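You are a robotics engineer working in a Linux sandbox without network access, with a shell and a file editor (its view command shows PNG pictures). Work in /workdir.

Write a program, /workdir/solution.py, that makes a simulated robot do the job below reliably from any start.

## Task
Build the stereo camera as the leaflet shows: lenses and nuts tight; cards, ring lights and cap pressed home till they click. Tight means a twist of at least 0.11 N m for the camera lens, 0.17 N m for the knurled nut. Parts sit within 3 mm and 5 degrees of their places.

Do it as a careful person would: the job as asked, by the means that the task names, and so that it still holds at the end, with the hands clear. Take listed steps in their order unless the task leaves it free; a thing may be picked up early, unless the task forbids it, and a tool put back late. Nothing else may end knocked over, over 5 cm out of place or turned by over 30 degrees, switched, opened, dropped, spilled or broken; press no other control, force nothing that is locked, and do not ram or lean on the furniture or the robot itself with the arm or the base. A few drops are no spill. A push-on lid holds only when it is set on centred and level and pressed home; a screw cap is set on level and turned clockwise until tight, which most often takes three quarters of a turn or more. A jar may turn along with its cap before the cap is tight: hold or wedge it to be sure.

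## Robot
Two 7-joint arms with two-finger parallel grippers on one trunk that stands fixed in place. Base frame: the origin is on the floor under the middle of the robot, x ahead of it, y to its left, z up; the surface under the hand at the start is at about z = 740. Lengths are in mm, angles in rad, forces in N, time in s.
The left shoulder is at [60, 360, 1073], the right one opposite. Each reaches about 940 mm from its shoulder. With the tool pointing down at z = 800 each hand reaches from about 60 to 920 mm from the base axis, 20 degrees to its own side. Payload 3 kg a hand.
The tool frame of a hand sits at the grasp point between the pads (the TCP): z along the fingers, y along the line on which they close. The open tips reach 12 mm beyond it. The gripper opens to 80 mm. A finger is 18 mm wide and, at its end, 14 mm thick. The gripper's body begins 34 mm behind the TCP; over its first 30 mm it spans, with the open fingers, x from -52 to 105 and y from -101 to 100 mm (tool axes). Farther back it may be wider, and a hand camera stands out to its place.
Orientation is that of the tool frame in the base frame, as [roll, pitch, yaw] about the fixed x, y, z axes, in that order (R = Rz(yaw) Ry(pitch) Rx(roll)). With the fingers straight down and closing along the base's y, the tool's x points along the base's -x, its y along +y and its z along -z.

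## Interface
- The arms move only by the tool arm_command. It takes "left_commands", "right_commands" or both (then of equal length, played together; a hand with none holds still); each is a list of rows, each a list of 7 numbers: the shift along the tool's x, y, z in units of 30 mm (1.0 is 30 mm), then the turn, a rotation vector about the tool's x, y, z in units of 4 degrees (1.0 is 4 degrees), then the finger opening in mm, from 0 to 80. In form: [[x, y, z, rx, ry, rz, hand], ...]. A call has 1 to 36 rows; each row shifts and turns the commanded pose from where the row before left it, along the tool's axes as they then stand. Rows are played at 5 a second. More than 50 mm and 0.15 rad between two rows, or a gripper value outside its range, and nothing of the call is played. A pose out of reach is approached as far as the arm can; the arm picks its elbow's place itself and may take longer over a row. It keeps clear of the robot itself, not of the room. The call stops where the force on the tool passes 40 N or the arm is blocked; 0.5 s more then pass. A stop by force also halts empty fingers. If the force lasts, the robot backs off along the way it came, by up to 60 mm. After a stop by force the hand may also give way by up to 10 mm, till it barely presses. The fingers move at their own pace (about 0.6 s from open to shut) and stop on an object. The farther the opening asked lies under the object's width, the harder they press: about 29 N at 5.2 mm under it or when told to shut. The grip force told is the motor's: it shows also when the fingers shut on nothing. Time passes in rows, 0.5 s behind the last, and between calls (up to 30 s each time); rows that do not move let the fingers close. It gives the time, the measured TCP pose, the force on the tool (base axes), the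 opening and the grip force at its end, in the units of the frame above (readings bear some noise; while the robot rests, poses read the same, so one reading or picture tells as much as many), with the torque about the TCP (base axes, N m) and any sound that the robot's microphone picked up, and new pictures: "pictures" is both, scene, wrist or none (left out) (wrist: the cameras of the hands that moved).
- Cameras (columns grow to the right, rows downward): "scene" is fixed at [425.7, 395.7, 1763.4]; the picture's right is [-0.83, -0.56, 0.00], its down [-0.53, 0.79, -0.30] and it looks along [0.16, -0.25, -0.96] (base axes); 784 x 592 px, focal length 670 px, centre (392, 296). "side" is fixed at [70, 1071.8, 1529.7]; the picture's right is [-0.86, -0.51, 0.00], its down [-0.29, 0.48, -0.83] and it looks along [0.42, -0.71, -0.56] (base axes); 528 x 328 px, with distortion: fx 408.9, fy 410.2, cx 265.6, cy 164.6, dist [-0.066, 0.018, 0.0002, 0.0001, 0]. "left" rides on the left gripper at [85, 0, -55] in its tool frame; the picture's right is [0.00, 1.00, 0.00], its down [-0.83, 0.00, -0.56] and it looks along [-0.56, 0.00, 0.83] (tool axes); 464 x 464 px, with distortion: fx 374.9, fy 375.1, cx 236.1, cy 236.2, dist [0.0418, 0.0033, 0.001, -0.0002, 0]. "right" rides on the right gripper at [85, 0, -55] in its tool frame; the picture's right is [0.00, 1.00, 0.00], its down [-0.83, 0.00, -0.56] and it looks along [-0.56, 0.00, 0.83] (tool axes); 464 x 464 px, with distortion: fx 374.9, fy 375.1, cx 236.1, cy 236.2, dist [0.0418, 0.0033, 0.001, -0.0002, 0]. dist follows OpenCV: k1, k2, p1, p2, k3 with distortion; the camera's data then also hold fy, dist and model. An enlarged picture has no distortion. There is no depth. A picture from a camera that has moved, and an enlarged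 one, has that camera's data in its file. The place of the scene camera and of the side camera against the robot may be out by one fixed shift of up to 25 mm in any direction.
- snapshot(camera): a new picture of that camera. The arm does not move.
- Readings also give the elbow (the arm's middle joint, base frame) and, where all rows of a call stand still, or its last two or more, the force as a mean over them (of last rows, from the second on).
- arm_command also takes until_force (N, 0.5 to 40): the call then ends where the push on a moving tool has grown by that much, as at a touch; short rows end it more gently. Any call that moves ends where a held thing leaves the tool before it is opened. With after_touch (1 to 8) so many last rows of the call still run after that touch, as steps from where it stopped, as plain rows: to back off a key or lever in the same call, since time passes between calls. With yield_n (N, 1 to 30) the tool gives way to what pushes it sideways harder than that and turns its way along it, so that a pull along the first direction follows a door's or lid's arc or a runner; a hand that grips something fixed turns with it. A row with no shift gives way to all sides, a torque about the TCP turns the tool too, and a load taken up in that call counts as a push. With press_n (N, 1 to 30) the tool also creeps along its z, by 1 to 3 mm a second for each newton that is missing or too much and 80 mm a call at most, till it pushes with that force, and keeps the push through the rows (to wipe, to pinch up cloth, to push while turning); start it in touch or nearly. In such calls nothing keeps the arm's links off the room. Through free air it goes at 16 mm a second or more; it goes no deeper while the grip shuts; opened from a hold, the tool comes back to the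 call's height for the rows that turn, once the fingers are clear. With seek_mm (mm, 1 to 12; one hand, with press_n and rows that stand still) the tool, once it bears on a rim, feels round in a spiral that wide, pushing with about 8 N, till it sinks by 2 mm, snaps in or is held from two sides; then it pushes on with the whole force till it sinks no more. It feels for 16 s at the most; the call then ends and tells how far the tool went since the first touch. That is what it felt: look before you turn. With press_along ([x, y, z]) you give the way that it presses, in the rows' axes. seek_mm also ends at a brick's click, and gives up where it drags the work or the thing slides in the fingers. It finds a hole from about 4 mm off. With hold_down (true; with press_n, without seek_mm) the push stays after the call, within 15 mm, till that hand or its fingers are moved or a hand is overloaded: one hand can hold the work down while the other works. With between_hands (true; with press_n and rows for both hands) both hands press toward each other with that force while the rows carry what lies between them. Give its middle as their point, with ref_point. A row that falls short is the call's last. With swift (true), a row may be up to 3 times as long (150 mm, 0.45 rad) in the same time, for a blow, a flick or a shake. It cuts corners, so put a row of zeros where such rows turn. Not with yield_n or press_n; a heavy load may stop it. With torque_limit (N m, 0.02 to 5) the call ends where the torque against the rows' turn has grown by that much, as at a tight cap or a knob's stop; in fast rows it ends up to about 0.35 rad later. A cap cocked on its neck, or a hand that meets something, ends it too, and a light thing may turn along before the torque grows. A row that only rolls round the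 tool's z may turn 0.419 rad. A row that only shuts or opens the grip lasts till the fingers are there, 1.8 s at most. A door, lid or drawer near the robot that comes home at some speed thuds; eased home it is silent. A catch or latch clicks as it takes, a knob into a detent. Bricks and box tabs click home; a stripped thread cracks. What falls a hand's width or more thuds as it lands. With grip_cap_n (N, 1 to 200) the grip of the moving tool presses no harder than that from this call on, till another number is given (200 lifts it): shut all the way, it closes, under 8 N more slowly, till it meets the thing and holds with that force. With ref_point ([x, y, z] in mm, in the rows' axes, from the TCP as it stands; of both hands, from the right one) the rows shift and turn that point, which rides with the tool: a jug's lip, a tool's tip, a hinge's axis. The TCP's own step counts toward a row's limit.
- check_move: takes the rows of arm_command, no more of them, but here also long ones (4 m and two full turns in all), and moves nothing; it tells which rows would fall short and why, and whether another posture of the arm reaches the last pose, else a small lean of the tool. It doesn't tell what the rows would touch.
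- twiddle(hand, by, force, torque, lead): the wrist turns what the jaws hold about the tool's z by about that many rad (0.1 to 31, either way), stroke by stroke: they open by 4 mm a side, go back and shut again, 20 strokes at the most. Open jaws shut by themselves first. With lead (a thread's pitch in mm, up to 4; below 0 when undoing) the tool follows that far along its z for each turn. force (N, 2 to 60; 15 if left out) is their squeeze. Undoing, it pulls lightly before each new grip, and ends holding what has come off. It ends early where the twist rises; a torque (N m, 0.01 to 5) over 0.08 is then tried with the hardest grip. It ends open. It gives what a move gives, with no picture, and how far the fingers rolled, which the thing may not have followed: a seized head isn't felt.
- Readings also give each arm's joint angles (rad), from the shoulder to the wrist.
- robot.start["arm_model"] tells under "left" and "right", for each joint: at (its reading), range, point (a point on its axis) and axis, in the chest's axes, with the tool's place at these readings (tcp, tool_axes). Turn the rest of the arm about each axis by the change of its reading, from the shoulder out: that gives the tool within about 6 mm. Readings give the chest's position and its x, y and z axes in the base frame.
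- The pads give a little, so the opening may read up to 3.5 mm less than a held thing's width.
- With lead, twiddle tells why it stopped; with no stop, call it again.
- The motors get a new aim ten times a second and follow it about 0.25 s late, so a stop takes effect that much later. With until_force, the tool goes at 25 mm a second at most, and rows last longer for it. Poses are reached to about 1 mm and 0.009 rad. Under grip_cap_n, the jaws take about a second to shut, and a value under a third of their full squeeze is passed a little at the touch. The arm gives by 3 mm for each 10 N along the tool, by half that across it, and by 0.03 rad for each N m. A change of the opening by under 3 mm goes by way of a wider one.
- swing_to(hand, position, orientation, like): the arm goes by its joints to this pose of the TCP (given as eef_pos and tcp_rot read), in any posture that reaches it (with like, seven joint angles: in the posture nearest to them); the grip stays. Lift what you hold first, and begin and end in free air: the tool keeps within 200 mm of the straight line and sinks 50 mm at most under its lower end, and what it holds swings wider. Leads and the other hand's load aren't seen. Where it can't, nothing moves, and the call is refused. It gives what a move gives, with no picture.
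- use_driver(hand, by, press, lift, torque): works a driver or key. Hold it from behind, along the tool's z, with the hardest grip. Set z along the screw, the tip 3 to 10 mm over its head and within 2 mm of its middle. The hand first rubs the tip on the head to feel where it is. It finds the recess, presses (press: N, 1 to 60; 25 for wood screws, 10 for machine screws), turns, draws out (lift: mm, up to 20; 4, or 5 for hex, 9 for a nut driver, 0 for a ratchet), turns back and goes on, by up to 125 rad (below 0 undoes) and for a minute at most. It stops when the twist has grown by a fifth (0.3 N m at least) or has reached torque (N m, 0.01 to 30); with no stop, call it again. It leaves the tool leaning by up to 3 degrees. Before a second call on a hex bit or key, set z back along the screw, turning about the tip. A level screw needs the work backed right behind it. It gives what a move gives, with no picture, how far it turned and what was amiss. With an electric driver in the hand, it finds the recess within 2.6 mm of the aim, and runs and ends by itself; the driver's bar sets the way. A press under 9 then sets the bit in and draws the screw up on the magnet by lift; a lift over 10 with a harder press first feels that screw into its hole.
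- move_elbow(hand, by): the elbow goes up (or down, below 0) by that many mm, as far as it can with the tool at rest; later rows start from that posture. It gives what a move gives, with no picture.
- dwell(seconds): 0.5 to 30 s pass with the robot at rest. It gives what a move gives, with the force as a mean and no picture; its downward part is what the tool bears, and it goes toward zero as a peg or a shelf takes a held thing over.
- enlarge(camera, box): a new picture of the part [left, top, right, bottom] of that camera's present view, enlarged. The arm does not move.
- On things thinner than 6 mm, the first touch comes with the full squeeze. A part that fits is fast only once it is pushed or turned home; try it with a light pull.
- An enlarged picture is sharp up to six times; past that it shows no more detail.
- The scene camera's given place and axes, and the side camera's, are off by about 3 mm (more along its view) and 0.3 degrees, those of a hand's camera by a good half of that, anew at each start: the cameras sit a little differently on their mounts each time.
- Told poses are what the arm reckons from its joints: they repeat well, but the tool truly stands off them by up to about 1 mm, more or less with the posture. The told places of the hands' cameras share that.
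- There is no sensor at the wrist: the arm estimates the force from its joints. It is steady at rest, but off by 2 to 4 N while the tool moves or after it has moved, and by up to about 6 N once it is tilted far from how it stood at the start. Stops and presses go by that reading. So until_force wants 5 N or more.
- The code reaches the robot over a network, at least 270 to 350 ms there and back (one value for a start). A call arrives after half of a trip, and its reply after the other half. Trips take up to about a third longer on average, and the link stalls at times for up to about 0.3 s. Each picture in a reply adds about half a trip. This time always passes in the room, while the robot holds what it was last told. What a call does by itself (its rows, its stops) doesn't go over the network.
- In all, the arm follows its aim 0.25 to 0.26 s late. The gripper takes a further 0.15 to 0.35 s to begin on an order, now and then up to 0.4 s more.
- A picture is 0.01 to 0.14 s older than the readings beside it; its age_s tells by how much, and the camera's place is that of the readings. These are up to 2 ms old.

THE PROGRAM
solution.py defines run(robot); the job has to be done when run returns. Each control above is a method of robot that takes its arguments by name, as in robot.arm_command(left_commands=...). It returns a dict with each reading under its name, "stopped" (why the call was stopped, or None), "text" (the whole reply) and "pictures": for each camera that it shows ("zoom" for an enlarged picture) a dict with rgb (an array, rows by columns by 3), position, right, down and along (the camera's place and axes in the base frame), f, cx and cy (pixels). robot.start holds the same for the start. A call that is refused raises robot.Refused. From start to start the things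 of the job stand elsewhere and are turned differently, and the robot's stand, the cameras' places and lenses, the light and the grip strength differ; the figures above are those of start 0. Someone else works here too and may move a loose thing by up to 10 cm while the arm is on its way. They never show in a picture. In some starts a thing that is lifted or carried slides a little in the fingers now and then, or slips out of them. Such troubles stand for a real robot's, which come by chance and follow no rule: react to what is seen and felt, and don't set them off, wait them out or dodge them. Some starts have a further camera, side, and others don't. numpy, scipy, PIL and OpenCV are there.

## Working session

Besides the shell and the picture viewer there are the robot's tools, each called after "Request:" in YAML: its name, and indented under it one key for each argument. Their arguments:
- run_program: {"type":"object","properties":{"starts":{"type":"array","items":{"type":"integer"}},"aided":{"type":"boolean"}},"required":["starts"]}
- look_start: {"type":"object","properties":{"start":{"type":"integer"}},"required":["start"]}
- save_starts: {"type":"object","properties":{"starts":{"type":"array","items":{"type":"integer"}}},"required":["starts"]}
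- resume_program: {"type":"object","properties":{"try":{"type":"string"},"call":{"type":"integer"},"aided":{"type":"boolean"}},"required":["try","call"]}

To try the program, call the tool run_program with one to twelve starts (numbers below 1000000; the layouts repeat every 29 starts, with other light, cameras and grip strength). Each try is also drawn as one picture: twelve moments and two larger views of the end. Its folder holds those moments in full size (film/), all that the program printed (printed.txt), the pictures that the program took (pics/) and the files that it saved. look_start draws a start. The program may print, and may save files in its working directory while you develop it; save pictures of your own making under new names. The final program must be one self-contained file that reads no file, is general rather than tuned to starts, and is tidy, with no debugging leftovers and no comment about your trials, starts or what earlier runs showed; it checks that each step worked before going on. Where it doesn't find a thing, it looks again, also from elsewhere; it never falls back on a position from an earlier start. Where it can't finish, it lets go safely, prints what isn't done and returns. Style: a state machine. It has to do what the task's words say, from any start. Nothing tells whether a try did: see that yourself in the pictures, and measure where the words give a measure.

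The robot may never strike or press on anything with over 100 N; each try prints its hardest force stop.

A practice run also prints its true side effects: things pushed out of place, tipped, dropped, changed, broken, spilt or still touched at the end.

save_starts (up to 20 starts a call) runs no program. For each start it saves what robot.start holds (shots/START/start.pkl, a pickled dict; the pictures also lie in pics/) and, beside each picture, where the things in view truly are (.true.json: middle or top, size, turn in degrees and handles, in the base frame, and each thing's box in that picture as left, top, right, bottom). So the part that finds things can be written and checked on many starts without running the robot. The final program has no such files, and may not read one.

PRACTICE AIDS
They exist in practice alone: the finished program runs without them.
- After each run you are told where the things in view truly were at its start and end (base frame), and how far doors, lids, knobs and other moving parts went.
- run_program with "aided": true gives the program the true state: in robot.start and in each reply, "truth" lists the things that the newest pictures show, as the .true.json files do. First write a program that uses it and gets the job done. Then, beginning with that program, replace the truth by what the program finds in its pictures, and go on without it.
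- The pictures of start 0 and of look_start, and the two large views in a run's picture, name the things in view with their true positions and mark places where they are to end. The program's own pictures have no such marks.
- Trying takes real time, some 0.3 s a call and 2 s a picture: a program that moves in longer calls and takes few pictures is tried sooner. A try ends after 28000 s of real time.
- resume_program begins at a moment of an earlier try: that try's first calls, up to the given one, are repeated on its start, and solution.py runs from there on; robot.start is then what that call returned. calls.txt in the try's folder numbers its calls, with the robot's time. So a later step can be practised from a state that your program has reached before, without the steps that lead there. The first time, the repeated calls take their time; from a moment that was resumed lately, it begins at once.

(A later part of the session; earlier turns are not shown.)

```bash
cd /workdir; cat src/f_build.py
```

```text
# ---------------------------------------------------------------------------------------------
# The state machine
# ---------------------------------------------------------------------------------------------

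SEARCH_ORDER = ('hood', 'leaflet', 'green card', 'blue card', 'holder', 'ring light', 'projector',
                'cube', 'filter', 'cap', 'nut', 'lens')
HOLDER_FLOOR = TABLE + 5
CLEAR_HEIGHT = TABLE + 92       # above any loose part
SEATED = 2.2                    # how far from home a part may be seen and count as there
MOST_SETBACKS, MOST_CHOICES = 16, 50    # for one step

# Where to try a card's slot, along and across it.
TAPS = [(1.6, 0), (-1.6, 0), (0, 1.4), (0, -1.4), (1.6, 1.4), (-1.6, -1.4), (1.6, -1.4),
        (-1.6, 1.4), (3.2, 0), (-3.2, 0)]

# Where the hands look from, as [x, y, z, yaw, tilt]: first from the robot's side, then from others.
FIRST_VIEWS = {
    'left': [(620, 480, 1150, 0, 20), (740, 300, 1100, 0, 0), (620, 180, 1150, 0, 20)],
    'right': [(620, -340, 1150, 0, 20), (740, -160, 1100, 0, 0), (620, -100, 1150, 0, 20)],
}
OTHER_VIEWS = {
    'left': [(720, 620, 1060, 30, 15), (790, 380, 1060, -90, 15), (770, 160, 1060, -90, 15),
             (520, 200, 1060, -90, 25), (540, 560, 1100, 0, 20)],
    'right': [(720, -400, 1060, -30, 15), (790, -300, 1060, 90, 15), (770, -130, 1060, 90, 15),
              (520, -150, 1060, 90, 25), (540, -420, 1100, 0, 20)],
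}


class Builder:
    """Works through the leaflet. Each state is a method that returns the next one."""

    def __init__(self, robot):
        self.robot = robot
        self.arms = [Arm(robot, 'left'), Arm(robot, 'right')]
        self.base, self.mounted, self.loose, self.fixtures = None, [], [], {}
        self.tabletop, self.searched, self.mirages = None, None, []
        self.move, self.stale = None, False
        self.begin_step()

    def begin_step(self):
        self.setbacks, self.choices, self.failed = 0, 0, []
        self.watchful, self.fastened = True, False

    def run(self):
        state = self.survey
        while state and self.setbacks <= MOST_SETBACKS + 3:
            try:
                state = state()
            except (Setback, self.robot.Refused, ValueError) as trouble:
                print(f'Setback: {trouble}')
                self.setbacks += 1
                state = self.recover
        for kind, _ in STEPS[len(self.mounted):]:
            print(f'Not done: {kind}')

    @property
    def assembly(self):
        return [self.base] + self.mounted if self.base else []

    @property
    def scene(self):
        return self.assembly + self.loose + list(self.fixtures.values())

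    @property
    def missing(self):
        """The kinds of the parts that are still to be fitted and are not on the map."""
        wanted = Counter(kind for kind, _ in STEPS[len(self.mounted):])
        return list((wanted - Counter(thing.kind for thing in self.loose)).elements())

    def seat(self):
        """Where the part of the present step belongs, judged from the part that takes it."""
        kind, along = step = STEPS[len(self.mounted)]
        seat = nominal_seat(self.base, step)
        host = self.host(seat)
        seat.position[:2] = host.to_room([0 if host.kind == 'cube' else along, 0, 0])[:2]
        return seat

    def host(self, seat):
        return min((thing for thing in self.assembly if thing.kind == SEATINGS[seat.kind].host),
                   key=lambda thing: np.linalg.norm(thing.position - seat.position))

    # ----- Getting about -----

    def clear_height(self, arm, poses):
        """The least height of the TCP at which hand and load clear everything at these poses."""
        load = [arm.load.outline(10.0)] if arm.load else []
        points = np.vstack([BODY_POINTS, finger_points(round(arm.opening))] + load)
        poses = np.array([at_height(pose, 0) for pose in poses])
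        height = (24 if arm.load else 16) - Ground(self.scene).headroom(poses, points, 18).min()
        if arm.load and self.move.is_on_the_spot:
            return height
        return max(height, CLEAR_HEIGHT - TABLE - BARE_TABLE.headroom(poses, points, 2).min())

    def travel(self, arm, goal):
        """Takes a hand over everything to a pose, or as far down toward it as is clear."""
        for other in self.arms:
            if other is not arm or arm.winding.max() > WOUND and not arm.load:
                self.park(other)
        self.cross(arm, goal)

    def cross(self, arm, goal):
        pace, goal = LADEN if arm.load else SWIFT, np.array(goal, float)
        goal = arm.drawn_in([at_height(goal, max(goal[2], self.clear_height(arm, [goal])))])[0]
        start, change = arm.pose, goal - arm.pose
        count = 1 + int(max(np.linalg.norm(change[:2]) / pace[0],
                            np.linalg.norm(change[3:]) / pace[1]))
        first = at_height(start, max(start[2], min(goal[2], CLEAR_HEIGHT)))
        path = np.linspace(first, goal, 3 * count + 1)
        path[:, 2] = np.maximum(path[:, 2], self.clear_height(arm, arm.drawn_in(path)))
        if path[0, 2] > start[2] + 1:
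            arm.to_height(path[0, 2], LADEN if arm.load else STEADY).wait()
        for pose in arm.drawn_in(path[3::3]):
            arm.to(pose, (1.4 * pace[0], pace[1] + 0.1))
        if path[-1, 2] > goal[2] + 1:
            arm.wait().to(goal, STEADY)
        arm.wait().play(swift=pace is SWIFT)
        if np.abs(arm.measured - goal).max() > 3:
            arm.to(goal).wait().play()
        if np.abs(arm.measured - goal).max() > 6:
            self.failed.append((arm, goal))
            raise OutOfReach(f'the {arm.side} arm fell short')

    def park(self, arm):
        rest = np.array([420, 570 * arm.sign, FREE_AIR, 0, 0, 0])
        if np.abs(arm.pose - rest).max() > 10:
            with suppress(Setback):
                self.cross(arm, rest)
        if np.abs(arm.pose - rest).max() > 10 or (arm.winding > [WOUND, 0.75, 0.75]).any():
            arm.unwind(rest)

    # ----- Looking -----

    def look_from(self, arm, pose):
        """A picture from a pose, or from as near to it as the arm gets."""
        with suppress(OutOfReach):
            self.travel(arm, pose)
        return arm.look()

    def observe(self, arm):
        """Takes a picture, and notes if it shows something near the hand that is not on the map."""
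        view = arm.look()
        if self.watchful:
            survey = Survey([view])
            for thing in self.scene + ([arm.held] if arm.load else []):
                survey.explain(thing, 10.0)
            strange = survey.share(set(HUES) - {'table', 'blue'}, TABLE + 10) > 0.8
            near = np.linalg.norm(GRID - arm.pose[:2], axis=2) < 220
            strange = (strange & near & self.tabletop).astype(np.uint8)
            self.stale |= bool(cv2.erode(strange, np.ones((4, 4), np.uint8)).any())
        return view

    def locate_assembly(self, view, seat, load=()):
        """Fits what is built so far, above all around a seat."""
        level = slide(Z, TABLE - self.base.position[2])
        rest = without(self.scene, *self.assembly) + list(load)
        trials = [(level, on_table(self.base, 4, 1), 0), (level, on_table(self.base, 10, 3), 0.05)]
        _, group = best_fit([view], self.assembly, rest, trials, seat.position)
        ways = on_table(self.base, 1, 0.5) + [slide(Z, 0.7)]
        score, count = fit([view], group, rest, ways, False, seat.position)
        if score < 0.35 or count < 40:
            raise Setback('the base is not where it was')
        self.base, *self.mounted = group
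        host = self.host(seat)
        if host is not self.base:
            ways = [slide(X, 0.4), slide(Y, 0.4), swivel(Z, 0.2)]
            fit([view], [host], self.assembly + rest, ways, False, seat.position)

    def locate_stud(self, view, seat):
        """Moves a nut's seat to where the stud itself shows, since the hood has some play."""
        stud = Thing('stud', seat.position, seat.axes)
        if fit([view], [stud], self.mounted, on_table(stud, 3, 0))[0] > 0.6:
            seat.position = stud.position

    def measure_load(self, arm, view):
        """Fits the held part, to learn how it lies in the fingers, in which it may have slid."""
        part, (along, across, _) = arm.held, turn(Z, arm.pose[3]).T
        lever = part.position - arm.measured[:3]

        def trial(drop, swing, sideways, upward, degrees, handicap):
            twist = slide(turn(across, swing) @ lever - lever - drop * Z, 1) + swivel(across, swing)
            ways = [slide(along, sideways), slide(Z, upward), swivel(across, degrees),
                    slide(across, 0.7)]
            return twist, ways + ([] if part.looks_round else [swivel(Z, 0.5)]), handicap

        trials = [trial(0, 0, 0.8, 0.4, 0.3, 0), trial(0, 0, 2, 0.7, 2, 0.1)]
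        for drop in np.arange(6, min(part.corners()[:, 2].max() - arm.pose[2] + 18, 27), 9):
            trials += [trial(drop, 0, 1, 2.5, 3, 0.15), trial(drop, 0, 1.5, 2.5, 6, 0.25)]
        if self.move.retries:
            trials += [trial(0, swing, 2, 2, 3, 0.15) for swing in (-18, -9, 9, 18)]
        score, (part,) = best_fit([view], [part], self.scene, trials)
        if score > 0.3:
            rise = part.position[2] - arm.held.position[2]
            part.position[2] -= rise * (0 < rise < 3)   # the arm knows heights better than that
            arm.load = in_tool(part, arm.measured)

    def search(self, views, faintest):
        """Brings the map up to date. Tells whether it then has the base and all the parts."""
        survey = Survey(views)
        self.searched = survey.tabletop
        self.tabletop = self.searched if self.tabletop is None else self.tabletop
        if not self.find_assembly(survey):
            return False
        for thing in self.assembly:
            survey.explain(thing)
        self.loose = [thing for thing in self.loose
                      if thing.certainty == GUESSED or survey.still_shows(thing, self.scene)]
        for thing in self.loose:
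            survey.explain(thing)
        for kind in SEARCH_ORDER:
            (self.find_standing if kind in SEATINGS else self.find_fixture)(survey, kind)
        for kind in self.missing:
            if kind == self.seat().kind or sum(mirage.kind == kind for mirage in self.mirages) < 2:
                merit, guess = likeliest_place(kind, views, self.scene, self.searched, self.mirages)
                self.loose += [guess] if merit > faintest else []
        return not self.missing

    def find_assembly(self, survey):
        """Looks for what is built so far, both where it was and where its colours show."""
        anchor = next((thing for thing in self.mounted if thing.kind == 'hood'), self.base)
        model = (standing(anchor.kind, 0, 0, 0, anchor.position[2]) if anchor
                 else standing('base', 0, 0))
        found = [thing for sure, thing in survey.find(model, 1, []) if sure > 0.4]
        if not self.mounted:
            self.base = found[0] if found else self.base
            return bool(found)
        views = {survey.best_view(thing, self.loose) for thing in [anchor] + found}
        twists = [np.r_[(thing.position - anchor.position)[:2], 0, 0, 0, 0]
                  + swivel(Z, wrap(thing.yaw - anchor.yaw, SYMMETRY[anchor.kind]))
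                  for thing in [anchor] + found]
        score, group = best_fit(list(views), self.assembly, [],
                                [(twist, on_table(anchor, 5, 2), 0) for twist in twists])
        if score > 0.35:
            self.base, *self.mounted = group
        return score > 0.35

    def find_standing(self, survey, kind):
        """Looks for missing parts that stand. Once one may have fallen, that is only a guess."""
        model = standing(kind, 0, 0, 0, HOLDER_FLOOR if 'card' in kind else TABLE)
        for sure, thing in survey.find(model, self.missing.count(kind), self.scene):
            if sure * credit(thing.middle, kind, self.mirages) > (0.5 if self.move else 0.28):
                thing.certainty = GUESSED if self.move else PRESUMED
                self.loose.append(thing)
                survey.explain(thing)

    def find_fixture(self, survey, kind):
        """Notes the leaflet, or the holder that the cards stand in."""
        cards = [thing.position[:2] for thing in self.loose if 'card' in thing.kind]
        if kind not in self.fixtures:
            if kind == 'leaflet' and (board := survey.leaflet()):
                self.fixtures[kind] = board
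            gap = cards[1] - cards[0] if len(cards) == 2 else np.zeros(2)
            if kind == 'holder' and 45 < np.linalg.norm(gap) < 75:
                yaw = np.degrees(np.arctan2(gap[1], gap[0]))
                self.fixtures[kind] = standing(kind, *np.mean(cards, 0), yaw)
        if kind in self.fixtures:
            survey.explain(self.fixtures[kind], 4.0)

    def strike_off(self, thing):
        self.loose = without(self.loose, thing)
        self.mirages.append(thing)
        raise Setback(f'the {thing.kind} is not where it was thought to be')

    # ----- States that find out what to do -----

    def survey(self):
        views = []
        for places, faintest in ((FIRST_VIEWS, 0.3), (OTHER_VIEWS, 0.02)):
            views += [self.look_from(arm, [*place, 0])
                      for arm in self.arms for place in places[arm.side]]
            if self.search(views, faintest):
                break
        self.stale = False
        if not self.base:
            raise Setback('the base is nowhere to be seen')
        return self.calibrate

    def calibrate(self):
        """Each hand looks at the base from three sides to learn how its camera sits."""
        for arm in self.arms[::-1]:
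            if arm.mount is None:
                place, bearing = self.base.position[:2], arm.bearing(self.base.position)
                views = [self.look_from(arm, [*place, 900, bearing + twist, 0, 0])
                         for twist in (0, 80, -80)]
                mount, score, misfit = calibrate(views, self.base, self.scene)
                if score < 0.3 or misfit > 0.9:
                    raise Setback('the base is not where it was')
                arm.mount = mount
        return self.choose

    def choose(self):
        self.choices += 1
        if len(self.mounted) == len(STEPS) or self.choices > MOST_CHOICES:
            return self.finish
        if self.stale or any(thing.certainty == GUESSED for thing in self.assembly):
            self.watchful = False
            return self.survey
        if any(thing.certainty == GUESSED for thing in self.loose):
            return self.examine
        move = Planner(self.arms, self.assembly, self.loose, list(self.fixtures.values()),
                       self.tabletop, self.failed).next_move(self.seat())
        if not move:
            raise Setback(f'there is no way to fetch a {self.seat().kind}')
        self.move = move
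        return self.sight if move.is_step and move.part.kind == 'hood' else self.approach
< truncated lines 307-327 >
...):
            is_fast = self.fastened or part.kind not in THREADS and not SEATINGS[part.kind].clicks
            if is_fast and part.position[2] - seat.position[2] < SEATED:
                return self.tick_off
            part = seat.placed([*seat.position[:2], part.position[2]], seat.axes)
        part.certainty = EXAMINED
        self.loose.append(part)
        return self.choose

    # ----- States that move a part -----

    def sight(self):
        """The hood hides the base from the hand that holds it, so that hand looks beforehand."""
        arm = self.move.arm
        self.travel(arm, at_height(self.move.place, 900))
        self.locate_assembly(self.observe(arm), self.move.target)
        self.move.target = self.seat()
        return self.approach

    def approach(self):
        """Looks at the part from just above it, and takes aim."""
        move, arm, is_long = self.move, self.move.arm, self.move.part.is_long
        arm.opening = min(move.width + (LOOSE if move.is_resumed else WIDE), 80)
        self.travel(arm, [*move.pick[:2], move.pick[2] + (90 if is_long else 60), move.pick[3],
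                          max(move.pick[4], -26), move.pick[5]])
        view, part = self.observe(arm), move.part.copy()
        score, count = fit([view], [part], without(self.scene, move.part),
                           on_table(part, 4, 2 if is_long else 5))
        if score < 0.25 and move.part.certainty == PRESUMED:
            self.strike_off(move.part)
        if score < (0.55 if move.part.certainty == PRESUMED else 0.3) or count < 25:
            self.failed.append((arm, move.pick))
            move.part.certainty = GUESSED
        if self.stale or move.part.certainty == GUESSED:
            return self.choose
        swing = Rotation.from_matrix(part.axes @ move.part.axes.T).as_rotvec(degrees=True)[2]
        move.pick = turned_about(move.pick, move.part.middle, swing)
        move.pick[:3] += part.middle - move.part.middle
        move.part.position, move.part.axes = part.position, part.axes
        for pose in [move.pick] + ([move.place] if abs(move.place[4]) > 28 else []):
            if not arm.reaches([at_height(pose, arm.pose[2]), pose]):
                self.failed.append((arm, pose))
                return self.choose
        return self.grasp

    def grasp(self):
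        move, arm = self.move, self.move.arm
        short = move.pick - slide(tool_axes(move.pick)[:, 2], 7 * move.part.is_long)
        arm.to_over(short, move.part.corners()[:, 2].max() + 20 - short[2])
        arm.to(short, GUARDED).to(move.pick, GUARDED)
        is_stopped = arm.play(until_force=10) and arm.pose[2] > move.pick[2] + 2
        if not is_stopped:
            arm.grip(move.width + move.squeeze).wait().play(grip_cap_n=200)
        if is_stopped or not arm.grips(move.width):
            self.failed.append((arm, move.pick))
            move.part.certainty = GUESSED
            raise Setback(f'the fingers did not get hold of the {move.part.kind}')
        if move.is_drag:
            return self.drag
        arm.load, self.fastened = in_tool(move.part, at_height(move.pick, arm.measured[2])), False
        self.loose = without(self.loose, move.part)
        self.base = None if move.part is self.base else self.base
        if move.is_resumed:
            return self.fasten
        arm.to_height(arm.pose[2] + 14, (7, 2))
        return self.carry

    def drag(self):
        """Slides the camera without lifting it, and has the table looked over afterward."""
        move, arm = self.move, self.move.arm
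        start = arm.measured
        arm.to(np.r_[move.place[:2], arm.pose[2:]], GUARDED).wait().play(until_force=20)
        for thing in self.assembly:
            thing.position[:2] += (arm.measured - start)[:2]
        self.open_hand()
        self.cross(arm, arm.pose)
        return self.survey

    def carry(self):
        move, arm = self.move, self.move.arm
        self.travel(arm, move.place)
        self.check_hold(arm)
        if not move.is_tumble:
            view = self.observe(arm)
            self.measure_load(arm, view)
            if move.is_step and arm.load.kind != 'hood':
                self.locate_assembly(view, move.target, [arm.held])
                move.target = self.seat()
            if move.is_step and arm.load.kind == 'nut':
                self.locate_stud(view, move.target)
        return self.set_down

    def check_hold(self, arm):
        if not arm.grips(self.move.width):
            raise Setback(f'the {self.move.part.kind} has left the fingers')

    def set_down(self):
        """Lowers the part by touch, and feels for the opening if it lands on the rim."""
        move, arm = self.move, self.move.arm
        kind = move.part.kind
        is_slotted = move.is_step or 'card' in kind and not move.is_tumble
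        seating = SEATINGS[kind] if is_slotted else Seating(0, 0, 9)
        goal = move.place.copy() if move.is_tumble else arm.pose_for(move.target, move.place)
        if move.is_step:
            goal[2] += TABLE - self.base.position[2] + (kind in THREADS and THREADS[kind].travel)
        arm.clicked = False
        arm.to_over(goal, 70 if kind == 'hood' else seating.depth + 24)
        if is_slotted:
            arm.grip(move.width + FIRM).play()
        if not arm.to(at_height(goal, goal[2] + seating.depth + 6), GUARDED).play(until_force=9):
            arm.to(at_height(arm.pose + goal - arm.measured, arm.pose[2] - 2), CREEP)

        def is_in():
            return arm.clicked or arm.measured[2] - goal[2] < seating.entered

        for force in (6, 12):
            arm.to_height(goal[2] - 0.3 * force - 3, CREEP).play(until_force=force)
            if is_in():
                break
        if is_slotted and not is_in():
            with suppress(Setback):
                self.feel_for_opening(arm, is_in)
        self.check_hold(arm)
        if not is_in() and seating.host != 'cube':      # lifting a lens might pull its cube out
            raise Setback(f'the {kind} does not go in')
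        return self.fasten if move.is_step else self.put_down

    def feel_for_opening(self, arm, is_in):
        """Seeks the opening for a part that has landed on its rim."""
        kind, centre = arm.load.kind, arm.pose
        if 'card' in kind:          # rubbing on the rim would swivel it in the fingers
            for tap in TAPS:
                above = centre + slide(turn(Z, centre[3]) @ [*tap, 3], 1)
                arm.to_height(above[2], CREEP).to(above, CREEP).wait()
                arm.to_height(centre[2] - 8, CREEP).play(until_force=7)
                if is_in():
                    break
        elif kind in THREADS:       # a harder push would drag the base
            for phase in np.linspace(0, np.pi, 30):
                radius = (2 + self.move.retries) * np.sin(phase)
                arm.to(centre + slide(turn(Z, 458 * phase) @ X, radius))
            arm.wait(3).play(press_n=3)
        else:
            arm.wait(3).play(press_n=9, seek_mm=3)

    def let_go(self, part, certainty):
        """Takes a part off the hand's account and puts it on the map."""
        self.move.arm.load, part.certainty = None, certainty
        if part.kind == 'base':
            self.base = part
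        else:
            self.loose.append(part)

    def open_hand(self):
        arm = self.move.arm
        arm.grip(max(self.move.width + LOOSE, arm.opening)).wait()
        arm.to_height(arm.pose[2] + 24, (8, 2))

    def put_down(self):
        move, arm = self.move, self.move.arm
        if move.is_tumble:
            self.let_go(move.target, GUESSED)
        else:
            held, floor = arm.held, move.target.position[2]
            self.let_go(standing(held.kind, *held.position[:2], held.yaw, floor), PRESUMED)
        self.open_hand()
        self.cross(arm, arm.pose)
        return self.choose

    # ----- States that fasten a part in its seat -----

    def fasten(self):
        move, arm = self.move, self.move.arm
        if move.part.kind in THREADS:
            return self.start_thread
        home = arm.pose_for(move.target, arm.pose)[2]
        self.let_go(move.target, GUESSED)
        clicks = SEATINGS[move.part.kind].clicks
        if clicks or move.is_resumed:
            arm.grip(move.width + FIRM).to_height(home - 8, CREEP).play(until_force=18)
        self.open_hand()
        return self.push_home if clicks and not arm.clicked else self.inspect

    def push_home(self):
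        """Presses on a part with the fingertips, where the grip was too weak to make it click."""
        move, arm = self.move, self.move.arm
        tip = tool_axes(move.place) @ [-9 * np.sign(round(move.place[4])), 0, 12]
        top = at_height(move.target.position, move.target.corners()[:, 2].max())
        touch = np.r_[top - tip, move.place[3:]]
        above = at_height(touch, touch[2] + 23)
        arm.to_height(above[2]).grip(move.width - 24).to(above).play()
        self.fastened = arm.to_height(touch[2] - 14, CREEP).play(until_force=30)
        arm.to(above, (8, 2))
        return self.inspect

    def start_thread(self):
        """Turns the part under a light push, swaying a little so that it finds the thread."""
        move, arm = self.move, self.move.arm
        thread, start, centre = THREADS[move.part.kind], arm.pose, arm.held.position
        for index, angle in enumerate(np.linspace(0, thread.stroke, 7)[1:]):
            sway = slide([np.cos(2.2 * index), np.sin(2.2 * index), 0], 0.8 * (index < 5))
            arm.to(turned_about(start, centre, -angle) + sway, (5, 8))
        arm.play(press_n=4)
        self.check_hold(arm)
        move.target.position[:2] = arm.held.position[:2]
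        self.let_go(move.target, GUESSED)
        move.place = GRIPS[move.part.kind][0].pose(move.target, move.place[3], thread.tilt)
        move.place[2] += thread.travel - 1
        arm.grip(move.width + LOOSE).to(screwed(move.place, thread.stroke)).play()
        return self.ratchet if thread.tilt else self.spin

    def spin(self):
        """Screws a part home with the wrist alone."""
        arm, thread = self.move.arm, THREADS[self.move.part.kind]
        for _ in range(3):
            if arm.twiddle(by=12, force=15, torque=thread.torque, lead=thread.pitch):
                self.fastened = True
                self.open_hand()
                return self.inspect
        raise Setback(f'the {self.move.part.kind} does not get tight')

    def ratchet(self):
        """Runs a part down its thread in short strokes of a leaning hand, which clears the hood."""
        move, arm, thread = self.move, self.move.arm, THREADS[self.move.part.kind]
        turns = (move.part.position[2] - move.target.position[2] if move.is_resumed
                 else thread.travel) / thread.pitch
        for _ in range(int(360 * turns / thread.stroke / 3)):
            for _ in range(3):
                arm.grip(move.width + LOOSE).to(move.place, STROKE).grip(move.width + GENTLE)
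                arm.to(screwed(move.place, thread.stroke), STROKE).wait()
            arm.play(swift=True)
            self.check_hold(arm)
        return self.tighten

    def tighten(self):
        """Goes on in firm strokes that begin slowly, till two of them have met the full twist.

        In some postures the arm does not feel the twist. A part whose height was measured before
        it was taken up again has then had two turns to spare, and the pads have slipped on it.
        """
        move, arm, thread = self.move, self.move.arm, THREADS[self.move.part.kind]
        place, met = at_height(move.place, move.place[2] - 3), 0
        for _ in range(11):
            arm.grip(move.width + LOOSE).to(place, STROKE).wait().play(swift=True)
            arm.grip(0).wait().play(grip_cap_n=31)
            self.check_hold(arm)
            is_tight = arm.to(screwed(place, 21), CREEP).wait().play(torque_limit=thread.torque)
            arm.to(screwed(place, 36 if is_tight else thread.stroke), GUARDED).wait().play()
            met += is_tight
            if met == 2:
                break
        if met < 2 and not move.is_resumed:
            raise Setback(f'the {move.part.kind} does not get tight')
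        self.fastened = True
        self.open_hand()
        return self.inspect

    def inspect(self):
        """Looks whether the part sits where it should. If in doubt, it is left to be examined."""
        move, arm = self.move, self.move.arm
        self.cross(arm, [*move.place[:2], move.place[2] + (95 if move.part.kind == 'hood' else 60),
                         move.place[3], max(move.place[4], -26), 0])
        view = self.observe(arm)
        if move.part.kind != 'hood':
            self.locate_assembly(view, move.target)
        part, across = self.seat(), turn(Z, arm.pose[3])[:, 1]
        ways = [slide(Z, 3), slide(across, 1)]
        score, _ = fit([view], [part], without(self.scene, move.target), ways)
        is_seen_home = score > 0.5 and abs(part.position[2] - self.seat().position[2]) < SEATED
        if not is_seen_home and not (SEATINGS[part.kind].clicks and arm.clicked):
            return self.choose
        self.loose.remove(move.target)
        return self.tick_off

    def tick_off(self):
        self.mounted.append(self.seat())
        self.mirages = []
        self.begin_step()
        return self.choose

    # ----- States for when something goes wrong, and for the end -----

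    def recover(self):
        """Tries again with what is still held, or puts it back and looks the table over."""
        move = self.move
        for arm in self.arms:
            arm.rows = []
            arm.take_bearings()
            if arm.load and arm.grips(move.width):
                if self.setbacks > MOST_SETBACKS:
                    return self.finish
                is_futile = arm.had_mishap or arm.load.kind == 'hood'
                move.retries = max(move.retries + 1, MOST_RETRIES * is_futile)
                if move.retries == MOST_RETRIES:
                    self.failed.append((arm, move.place))
                    self.move, self.stale = move.undone(), True
                arm.to_height(arm.pose[2] + 15, (5, 2))
                if arm.winding.max() > WOUND:
                    arm.unwind(arm.pose)
                return self.carry
            arm.load = None
            if arm.opening < arm.reading('grip_width') + 4:
                arm.grip(arm.reading('grip_width') + LOOSE).wait()
            arm.to_height(max(arm.pose[2], self.clear_height(arm, [arm.pose])), (15, 2)).play()
        return self.survey if self.setbacks <= MOST_SETBACKS else self.finish

    def finish(self):
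        """Sets down whatever is still held, and takes both hands clear."""
        for arm in self.arms:
            if arm.load:
                arm.to_height(TABLE, GUARDED).play(until_force=8)
                self.let_go(arm.held, GUESSED)
                self.open_hand()
        for arm in self.arms:
            self.park(arm)


def run(robot):
    Builder(robot).run()
```

```bash
cd /workdir; sed -n 303,332p src/f_build.py; cat seg.sh; ./seg.sh 039_start143 145 400 200
```

```text
        if not move:
            raise Setback(f'there is no way to fetch a {self.seat().kind}')
        self.move = move
        return self.sight if move.is_step and move.part.kind == 'hood' else self.approach

    def examine(self):
        """Looks at a part from three sides to tell how it lies."""
        guess = next(thing for thing in self.loose if thing.certainty == GUESSED)
        arm = min(self.arms, key=lambda arm: np.linalg.norm(arm.shoulder - guess.middle))
        is_far = np.linalg.norm((arm.shoulder - guess.middle)[:2]) > 760
        middle, spread = (0, 55) if is_far else (np.mean(arm.twist_range), 115)
        twists = middle + np.array([spread, 0, -spread]) + (0, 25, -25)[self.setbacks % 3]
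        size = np.linalg.norm(guess.bounds.half)
        offset = [min(20 - 0.6 * size, 0), 0, 50 + 1.3 * size]
        views = [self.look_from(arm, [*guess.middle + turn(Z, yaw) @ offset, yaw, 0, 0])
                 for yaw in arm.bearing(guess.middle) + twists]
        seat = self.seat()
        if seat.distance(guess.middle[None])[0] < 20 and guess.kind != 'hood':
            self.locate_assembly(views[1], seat)
        sure, part = identify(guess, views, without(self.scene, guess), self.searched)
        seat = self.seat()
        if sure < (0.35 if has_entered(part, seat) else 0.5):
            self.strike_off(guess)
        self.loose.remove(guess)
        if has_entered(part, seat):
            is_fast = self.fastened or part.kind not in THREADS and not SEATINGS[part.kind].clicks
            if is_fast and part.position[2] - seat.position[2] < SEATED:
                return self.tick_off
            part = seat.placed([*seat.position[:2], part.position[2]], seat.axes)
        part.certainty = EXAMINED
#!/bin/bash
# seg.sh run from to [width] [q]
if [ -n "$5" ]; then Q='s/XXXX//'; else Q='s/ q \[[^]]*\]//'; fi
sed -n "$2,$3p" runs/$1/log.txt | grep -v "fit best_fit" | sed -E "$Q; s/; the commanded pose.*//; s/ \((left|right) hand\)//; s/, /,/g; s/^ +/ /" | cut -c1-${4:-200}
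 fit locate_assembly base 3 score 0.94 n 532 moved [-0.03,0.17,0.41] [0.0,0.0,0.0] at [643.27,117.35,740.41] -80.5 
 fit inspect projector 1 score 0.95 n 151 moved [-0.27,-0.05,0.52] [0.0,0.0,0.0] at [643.0,117.31,752.93] -80.5 
== tick_off 123.8 2
== choose 123.8 3
 plan left cube step 29.7 [467.33,280.77,765.0,-56.91,0.0,0.0] -> [630.95,191.34,777.41,-80.54,0.0,0.0] cost 2.07 cpu 0.2
== approach 123.8 3
 . 73 126.7 l 5  [466.6,281.5,844.1] F [-0.6,-0.6,0.2] Tz -0.04 w 42.9 0.0 
 look 21 [466.6,281.5,844.1,-56.81,-0.29,0.09]
 fit approach cube 1 score 0.94 n 297 moved [2.38,-0.68,0.0] [0.0,0.0,-0.65] at [469.71,280.09,740.0] 32.4 
== grasp 126.7 3
 . 76 129.0 l 3  [469.7,280.0,797.6] F [-0.6,0.1,1.0] Tz -0.02 w 42.9 0.0 
 . 77 131.4 l 8 {'until': 10} [469.3,280.4,764.5] F [0.4,0.1,1.7] Tz 0.04 w 42.9 0.0 
 . 78 133.0 l 2 {'grip_': 200} [469.2,280.5,764.6] F [1.2,-0.1,1.4] Tz -0.02 w 29.9 10.9 
== carry 133.0 3
 . 79 136.4 l 13  [630.6,191.1,856.1] F [-0.5,0.5,0.3] Tz 0.06 w 29.9 10.0 
 look 22 [630.6,191.1,856.1,-80.53,0.0,-0.09]
 fit locate_assembly base 4 score 0.92 n 292 moved [-0.01,0.06,0.13] [0.0,0.0,0.0] at [643.4,117.0,740.13] -80.5 
== set_down 136.4 3
 . 81 138.8 l 3  [631.5,192.2,810.2] F [0.2,-0.1,0.8] Tz 0.21 w 29.9 10.8 
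 . 82 140.0 l 1  [631.1,192.6,810.5] F [0.5,-0.7,-0.3] Tz 0.14 w 29.6 26.6 
 . 83 141.6 l 4 {'until': 9} [631.2,192.6,792.0] F [0.3,-0.1,0.2] Tz 0.12 w 29.6 26.4 
 . 84 144.8 l 12 {'until': 6} [631.5,191.8,776.9] F [1.0,0.3,-0.4] Tz -0.11 w 29.9 26.5 ["stopped in row 12: force
== fasten 144.8 3
== inspect 144.8 3
 . 85 147.8 l 9  [630.4,191.5,843.5] F [0.0,-0.4,0.9] Tz -0.01 w 37.7 0.1 
 look 23 [630.4,191.5,843.5,-80.48,0.0,-0.02]
 fit locate_assembly base 4 score 0.96 n 557 moved [-0.02,0.15,0.26] [0.0,0.0,0.0] at [643.21,116.83,740.26] -80.6 
 fit inspect cube 1 score 0.98 n 257 moved [-0.1,-0.02,0.56] [0.0,0.0,0.0] at [630.8,190.79,752.82] -80.6 
== tick_off 147.8 3
== choose 147.8 4
 plan left cube step 29.7 [596.24,581.0,765.0,-40.08,0.0,0.0] -> [655.52,42.84,777.26,-80.56,0.0,0.0] cost 0.08 cpu 0.19
== approach 147.8 4
 . 87 151.3 l 7  [595.6,582.1,843.4] F [-0.2,0.1,0.5] Tz -0.19 w 42.9 0.1 
 look 24 [595.6,582.1,843.4,-40.2,-0.11,-0.03]
 fit approach cube 1 score 0.92 n 298 moved [2.55,0.1,0.0] [0.0,0.0,-1.82] at [598.78,581.11,740.0] 48.1 
== grasp 151.3 4
 . 90 153.5 l 3  [598.5,580.7,798.1] F [0.3,1.1,1.7] Tz 0.09 w 42.9 0.0 
 . 91 155.9 l 8 {'until': 10} [598.9,580.8,764.5] F [-0.6,-0.2,-0.7] Tz -0.02 w 42.9 0.0 
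 . 92 157.8 l 2 {'grip_': 200} [598.9,580.8,764.6] F [-0.4,-0.2,-0.5] Tz -0.02 w 29.9 10.7 
== carry 157.8 4
 . 93 163.6 l 25  [654.0,42.3,855.8] F [-1.2,0.3,0.7] Tz 0.11 w 29.9 10.9 
 look 25 [654.0,42.3,855.8,-80.7,-0.4,0.21]
 fit locate_assembly base 5 score 0.91 n 386 moved [-0.02,0.08,0.19] [0.0,0.0,0.0] at [643.38,116.67,740.19] -80.5 
== set_down 163.6 4
 . 95 165.9 l 3  [656.3,43.8,810.5] F [-0.8,-0.4,1.3] Tz -0.13 w 29.9 11.0 
 . 96 167.3 l 1  [656.0,43.9,809.7] F [-0.5,0.5,0.6] Tz -0.1 w 29.9 26.4 
 . 97 168.9 l 4 {'until': 9} [656.0,43.3,791.9] F [1.1,0.6,-0.7] Tz -0.05 w 29.9 27.0 
 . 98 170.8 l 12 {'until': 6} [655.9,44.5,786.9] F [0.3,-0.1,-0.3] Tz -0.09 w 29.9 26.2 ["stopped in row 5: force
 . 99 173.7 l 9 {'until': 12} [656.3,43.4,776.9] F [-0.9,0.5,1.4] Tz -0.03 w 29.9 26.4 ["stopped in row 9: force
== fasten 173.7 4
== inspect 173.7 4
 . 100 176.7 l 9  [655.2,43.8,843.6] F [-0.7,0.6,-0.3] Tz -0.01 w 37.7 0.1 
 look 26 [655.2,43.8,843.6,-80.59,0.11,0.03]
 fit locate_assembly base 5 score 0.95 n 398 moved [-0.01,0.03,0.07] [0.0,0.0,0.0] at [643.64,117.14,740.07] -80.5 
 fit inspect cube 1 score 0.92 n 232 moved [-0.24,-0.04,0.02] [0.0,0.0,0.0] at [655.8,43.14,752.09] -80.5 
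== tick_off 176.7 4
== choose 176.7 5
 plan left lens step 29.2 [554.07,-104.91,772.5,-90.0,0.0,0.0] -> [631.24,191.11,817.57,-25.49,0.0,0.0] cost 0.15 cpu 0.26
== approach 176.7 5
 . 102 179.3 l 4  [553.4,-105.0,843.5] F [0.4,0.2,1.5] Tz 0.08 w 41.9 0.1 
 look 27 [553.4,-105.0,843.5,-89.93,0.11,0.03]
 fit approach lens 1 score 0.99 n 173 moved [-0.42,-0.46,0.0] [0.0,0.0,0.0] at [553.65,-105.37,740.0] 0.0 
== grasp 179.3 5
 . 105 181.8 l 4  [554.1,-105.2,791.1] F [-1.1,1.2,1.2] Tz -0.03 w 41.9 0.1 
 . 106 183.6 l 5 {'until': 10} [554.3,-104.7,772.2] F [0.4,1.5,1.3] Tz 0.06 w 41.9 0.1 
 . 107 185.2 l 2 {'grip_': 200} [554.3,-104.7,772.3] F [0.8,1.8,0.9] Tz 0.08 w 29.4 9.5 
== carry 185.2 5
 . 108 189.9 l 19  [630.7,191.9,863.9] F [-0.3,1.2,0.9] Tz 0.16 w 29.4 9.7 
 look 28 [630.7,191.9,863.9,-25.13,0.0,-0.09]
 fit locate_assembly base 6 score 0.89 n 785 moved [-0.03,0.02,0.07] [0.0,0.0,-0.0] at [643.4,116.91,740.07] -80.6 
 fit locate_assembly cube 1 score 0.92 n 230 moved [0.18,-0.1,0.0] [0.0,0.0,0.0] at [631.3,190.8,752.07] -80.6 
== set_down 189.9 5
 . 110 192.1 l 2  [631.0,192.0,846.1] F [-0.9,0.3,0.7] Tz -0.02 w 29.4 10.5 
 . 111 193.3 l 1  [630.9,192.1,845.9] F [-0.1,0.1,0.1] Tz 0.0 w 29.1 25.6 
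 . 112 194.9 l 4 {'until': 9} [630.7,191.6,828.1] F [0.3,0.6,-0.5] Tz 0.05 w 29.1 25.4 
 . 113 197.2 l 8 {'until': 6} [630.9,191.9,819.7] F [0.1,0.8,1.8] Tz 0.2 w 29.1 25.7 ["stopped in row 7: force
== fasten 197.2 5
== start_thread 197.2 5
 . 114 200.4 l 12 {'press': 4} [632.2,192.0,819.5] F [-3.1,1.4,5.7] Tz 0.11 w 29.1 25.6 
 . 115 202.0 l 2  [632.1,192.1,818.1] F [-1.1,1.3,0.3] Tz 0.04 w 36.9 0.1 
== spin 202.0 5
 . twiddle 116 255.2 12.01 6 None [631.6,190.9,817.8]
 . twiddle 117 284.1 5.27 4 the twist at the wrist rose to the torque asked for [631.3,190.8,817.7]
== inspect 284.1 5
 . 118 288.1 l 16  [632.3,192.0,879.0] F [-0.5,0.6,1.3] Tz 0.04 w 46.0 0.1 
 look 29 [632.3,192.0,879.0,-25.47,0.11,-0.09]
 fit locate_assembly base 6 score 0.85 n 711 moved [0.09,-0.06,-0.23] [0.0,0.0,0.01] at [642.81,117.14,739.77] -80.5 
 fit locate_assembly cube 1 score 0.59 n 75 moved [-0.13,-0.22,0.0] [0.0,0.0,0.0] at [630.44,190.77,751.77] -80.5 
 fit inspect lens 1 score 0.93 n 168 moved [0.05,0.1,-0.26] [0.0,0.0,0.0] at [630.48,190.88,784.51] -80.5 
== tick_off 288.1 5
== choose 288.1 6
 plan right lens step 29.2 [534.22,-312.18,772.5,45.0,0.0,0.0] -> [655.23,43.17,817.27,124.53,0.0,0.0] cost 0.17 cpu 0.22
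== approach 288.1 6
 . 120 291.8 l 8  [419.9,570.3,1039.3] F [0.4,0.3,0.5] Tz 0.01 w 46.0 0.1 
 . 121 294.0 r 6  [534.2,-311.5,843.4] F [0.0,-0.3,1.8] Tz -0.06 w 42.1 0.1 
 look 30 [534.2,-311.5,843.4,44.73,-0.23,0.21]
 fit approach lens 1 score 0.99 n 175 moved [0.28,-0.17,0.0] [0.0,0.0,0.0] at [534.5,-312.35,740.0] 0.0 
== grasp 294.0 6
 . 124 296.5 r 4  [535.1,-311.6,791.2] F [-0.8,-0.3,0.4] Tz -0.01 w 42.1 0.1 
 . 125 298.3 r 5 {'until': 10} [535.3,-311.6,772.5] F [-0.6,-0.3,-0.3] Tz 0.11 w 42.1 0.0 
 . 126 299.8 r 2 {'grip_': 200} [535.1,-311.6,772.5] F [-0.3,-0.4,-0.2] Tz 0.12 w 29.4 10.6 
== carry 299.8 6
 . 127 304.4 r 19  [656.8,44.0,864.2] F [-0.2,-0.7,-0.4] Tz -0.05 w 29.4 10.0 
 look 31 [656.8,44.0,864.2,124.14,0.11,0.09]
 fit locate_assembly base 7 score 0.86 n 468 moved [0.08,-0.16,0.39] [0.0,0.0,0.03] at [643.51,118.31,740.39] -80.5 
 fit locate_assembly cube 1 score 0.95 n 234 moved [-0.3,0.3,0.0] [0.0,0.0,-0.0] at [655.62,44.64,752.39] -80.5 
== set_down 304.4 6
 . 129 306.6 r 2  [656.9,45.4,847.1] F [0.2,1.2,1.7] Tz 0.02 w 29.4 10.7 
 . 130 308.1 r 1  [656.8,45.3,846.3] F [0.1,0.4,0.9] Tz 0.06 w 28.9 25.9 
 . 131 309.6 r 4 {'until': 9} [657.0,45.5,829.4] F [0.7,0.1,-0.9] Tz -0.01 w 28.9 26.0 
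 . 132 312.1 r 8 {'until': 6} [656.1,44.5,819.8] F [0.1,-0.3,1.8] Tz 0.06 w 28.9 25.9 ["stopped in row 8: force
== fasten 312.1 6
== start_thread 312.1 6
 . 133 315.3 r 12 {'press': 4} [656.5,44.3,819.6] F [1.1,-0.8,3.5] Tz -0.1 w 28.9 25.8 
 . 134 317.1 r 2  [656.1,44.4,818.2] F [-0.7,-1.1,1.3] Tz -0.05 w 36.9 0.1 
== spin 317.1 6
 . twiddle 135 370.0 12.01 6 None [655.7,43.9,817.8]
 . twiddle 136 399.0 5.22 4 the twist at the wrist rose to the torque asked for [656.9,44.0,817.7]
== inspect 399.0 6
 . 137 403.2 r 17  [655.9,44.4,878.9] F [-0.3,-0.3,-0.2] Tz 0.06 w 45.0 0.0 
 look 32 [655.9,44.4,878.9,124.42,0.0,0.09]
 fit locate_assembly base 7 score 0.92 n 500 moved [0.09,-0.15,0.45] [0.0,0.0,0.0] at [643.59,118.06,740.45] -80.4 
 fit locate_assembly cube 1 score 0.76 n 71 moved [0.09,0.05,0.0] [0.0,0.0,-0.0] at [655.93,44.48,752.45] -80.4 
 fit inspect lens 1 score 0.65 n 160 moved [-0.25,-0.17,-0.81] [0.0,0.0,0.0] at [655.69,44.31,784.65] -80.4 
== tick_off 403.2 6
== choose 403.2 7
 plan left hood step 53.8 [798.65,96.73,805.0,-78.96,0.0,0.0] -> [643.59,118.06,817.45,-80.36,0.0,0.0] cost 1.29 cpu 0.18
== sight 403.2 7
 . 139 407.5 r 11  [417.9,-569.3,1040.1] F [0.2,-1.1,1.0] Tz 0.0 w 45.0 0.1 
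 . 140 410.1 l 9  [643.3,117.3,899.2] F [-1.8,2.0,0.0] Tz 0.07 w 46.0 0.1 
 look 33 [643.3,117.3,899.2,-80.42,-0.11,-0.32]
 fit locate_assembly base 8 score 0.88 n 829 moved [-0.05,0.27,0.54] [0.0,0.0,-0.0] at [643.02,117.0,740.54] -80.4 
== approach 410.1 7
 . 142 412.8 l 4  [797.7,96.0,893.1] F [-1.2,2.3,0.0] Tz 0.04 w 67.1 0.1 
 look 34 [797.7,96.0,893.1,-79.22,0.11,-0.21]
 fit approach hood 1 score 0.83 n 229 moved [3.21,-0.53,0.0] [0.0,0.0,0.07] at [801.86,96.2,740.0] 101.1 
== grasp 412.8 7
 . 145 415.2 l 3  [802.3,95.8,844.1] F [0.0,2.0,1.1] Tz 0.12 w 67.1 0.1 
 . 146 417.8 l 9 {'until': 10} [801.7,95.8,804.9] F [-1.0,0.0,2.0] Tz 0.02 w 67.1 0.1 
 . 147 419.4 l 2 {'grip_': 200} [801.7,95.7,804.8] F [-1.5,-0.2,1.2] Tz 0.02 w 54.3 27.2 
== carry 419.4 7
 . 148 422.8 l 12  [643.4,118.0,905.7] F [-0.1,2.5,-1.1] Tz -0.04 w 54.3 27.2 
 look 35 [643.4,118.0,905.7,-80.31,0.11,-0.02]
== set_down 422.8 7
 . 150 425.2 l 2  [643.6,116.1,887.4] F [-1.5,0.7,-0.1] Tz 0.02 w 54.3 27.2 
 . 151 426.2 l 1  [643.4,116.3,887.0] F [-1.1,1.2,-0.7] Tz 0.04 w 54.3 27.2 
 . 152 428.4 l 11 {'until': 9} [643.4,116.0,867.0] F [1.6,0.6,1.9] Tz -0.02 w 53.8 27.1 ["stopped in row 7: force
 . 153 429.9 l 28 {'until': 6} [643.3,116.1,867.0] F [1.2,0.5,1.7] Tz 0.05 w 53.8 27.4 ["stopped in row 4: force
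 . 154 431.8 l 29 {'until': 12} [643.5,116.2,867.1] F [1.4,-0.2,0.9] Tz -0.03 w 53.8 26.8 ["stopped in row 5: force
 . 155 449.0 l 3 {'press': 9,'seek_': 3} [644.5,116.3,867.0] F [-2.0,-2.5,9.1] Tz 0.18 w 53.8 27.2 ['the left tool went since the first touch: [1.0,0.5,0.1]']
!! set_down Setback the hood does not go in 
== recover 449.0 7
 STALE
== carry 449.0 7
 . 156 452.4 l 13  [802.1,99.6,891.5] F [-1.3,0.0,-2.7] Tz 0.0 w 53.8 27.0 
 . 157 453.6 l 2  [801.9,97.2,896.1] F [-0.3,0.5,-3.4] Tz 0.03 w 53.8 27.0 
 look 36 [801.9,97.2,896.1,-78.58,0.57,-0.21]
 STALE
== set_down 453.6 7
 . 159 456.4 l 2  [802.2,96.8,875.4] F [-1.0,1.4,-0.7] Tz -0.05 w 53.8 27.4 
 . 160 459.8 l 13 {'until': 9} [802.7,97.2,812.0] F [-0.3,2.3,2.7] Tz 0.19 w 53.8 26.8 
 . 161 462.2 l 7 {'until': 6} [802.1,96.0,805.4] F [-0.8,0.1,1.5] Tz 0.04 w 53.8 27.5 ["stopped in row 7: force
 STALE
== put_down 462.2 7
 . 162 465.2 l 9  [801.5,96.0,845.3] F [-1.5,2.0,0.4] Tz 0.1 w 61.9 0.1 
 STALE
== choose 465.2 7
 STALE
== survey 465.2 7
 . 163 468.1 l 10  [617.7,476.7,1153.9] F [-1.2,-0.1,0.8] Tz -0.08 w 61.9 0.0 
 . 164 469.4 l 2  [619.2,478.8,1150.1] F [0.2,-0.8,1.8] Tz 0.08 w 61.9 0.0 
 look 37 [619.2,478.8,1150.1,0.28,20.0,0.57]
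 . 166 471.8 l 5  [739.9,299.6,1098.7] F [0.0,1.4,1.1] Tz 0.11 w 61.9 0.1 
 look 38 [739.9,299.6,1098.7,0.32,0.4,0.44]
 . 168 473.9 l 4  [619.6,179.0,1148.8] F [-0.5,0.5,1.5] Tz -0.08 w 61.9 0.1 
 look 39 [619.6,179.0,1148.8,0.24,20.23,0.68]
 . 170 477.0 l 8  [418.5,568.7,1041.3] F [-1.4,1.7,0.5] Tz 0.1 w 61.9 0.0 
 . 171 479.1 r 6  [620.0,-339.9,1150.4] F [0.1,-1.0,-2.9] Tz 0.0 w 45.0 0.1 
 look 40 [620.0,-339.9,1150.4,-0.39,19.82,0.03]
 . 173 481.4 r 5  [740.7,-160.7,1100.7] F [-1.1,0.0,0.1] Tz 0.04 w 45.0 0.0 
 look 41 [740.7,-160.7,1100.7,-0.09,0.0,0.21]
 . 175 483.4 r 3  [620.9,-100.3,1150.7] F [-0.9,-0.7,-2.4] Tz 0.06 w 45.0 0.0 
 look 42 [620.9,-100.3,1150.7,-0.35,19.48,0.09]
 found [('base',642,118,-80),('ring ',708,-315,0),('ring ',744,-127,0),('filte',577,-225,0),('filte',518,150,0),('cap',511,68,0),('nut',537,353,0),('nut',849,346,0),('hood?',811,41,101),('leafl',931,2
== calibrate 483.4 7
 mounts [0.94,1.14,-1.86,-0.09,-0.04,-0.05] [-0.0,-1.43,2.01,0.0,0.03,0.02]
== choose 483.4 7
```

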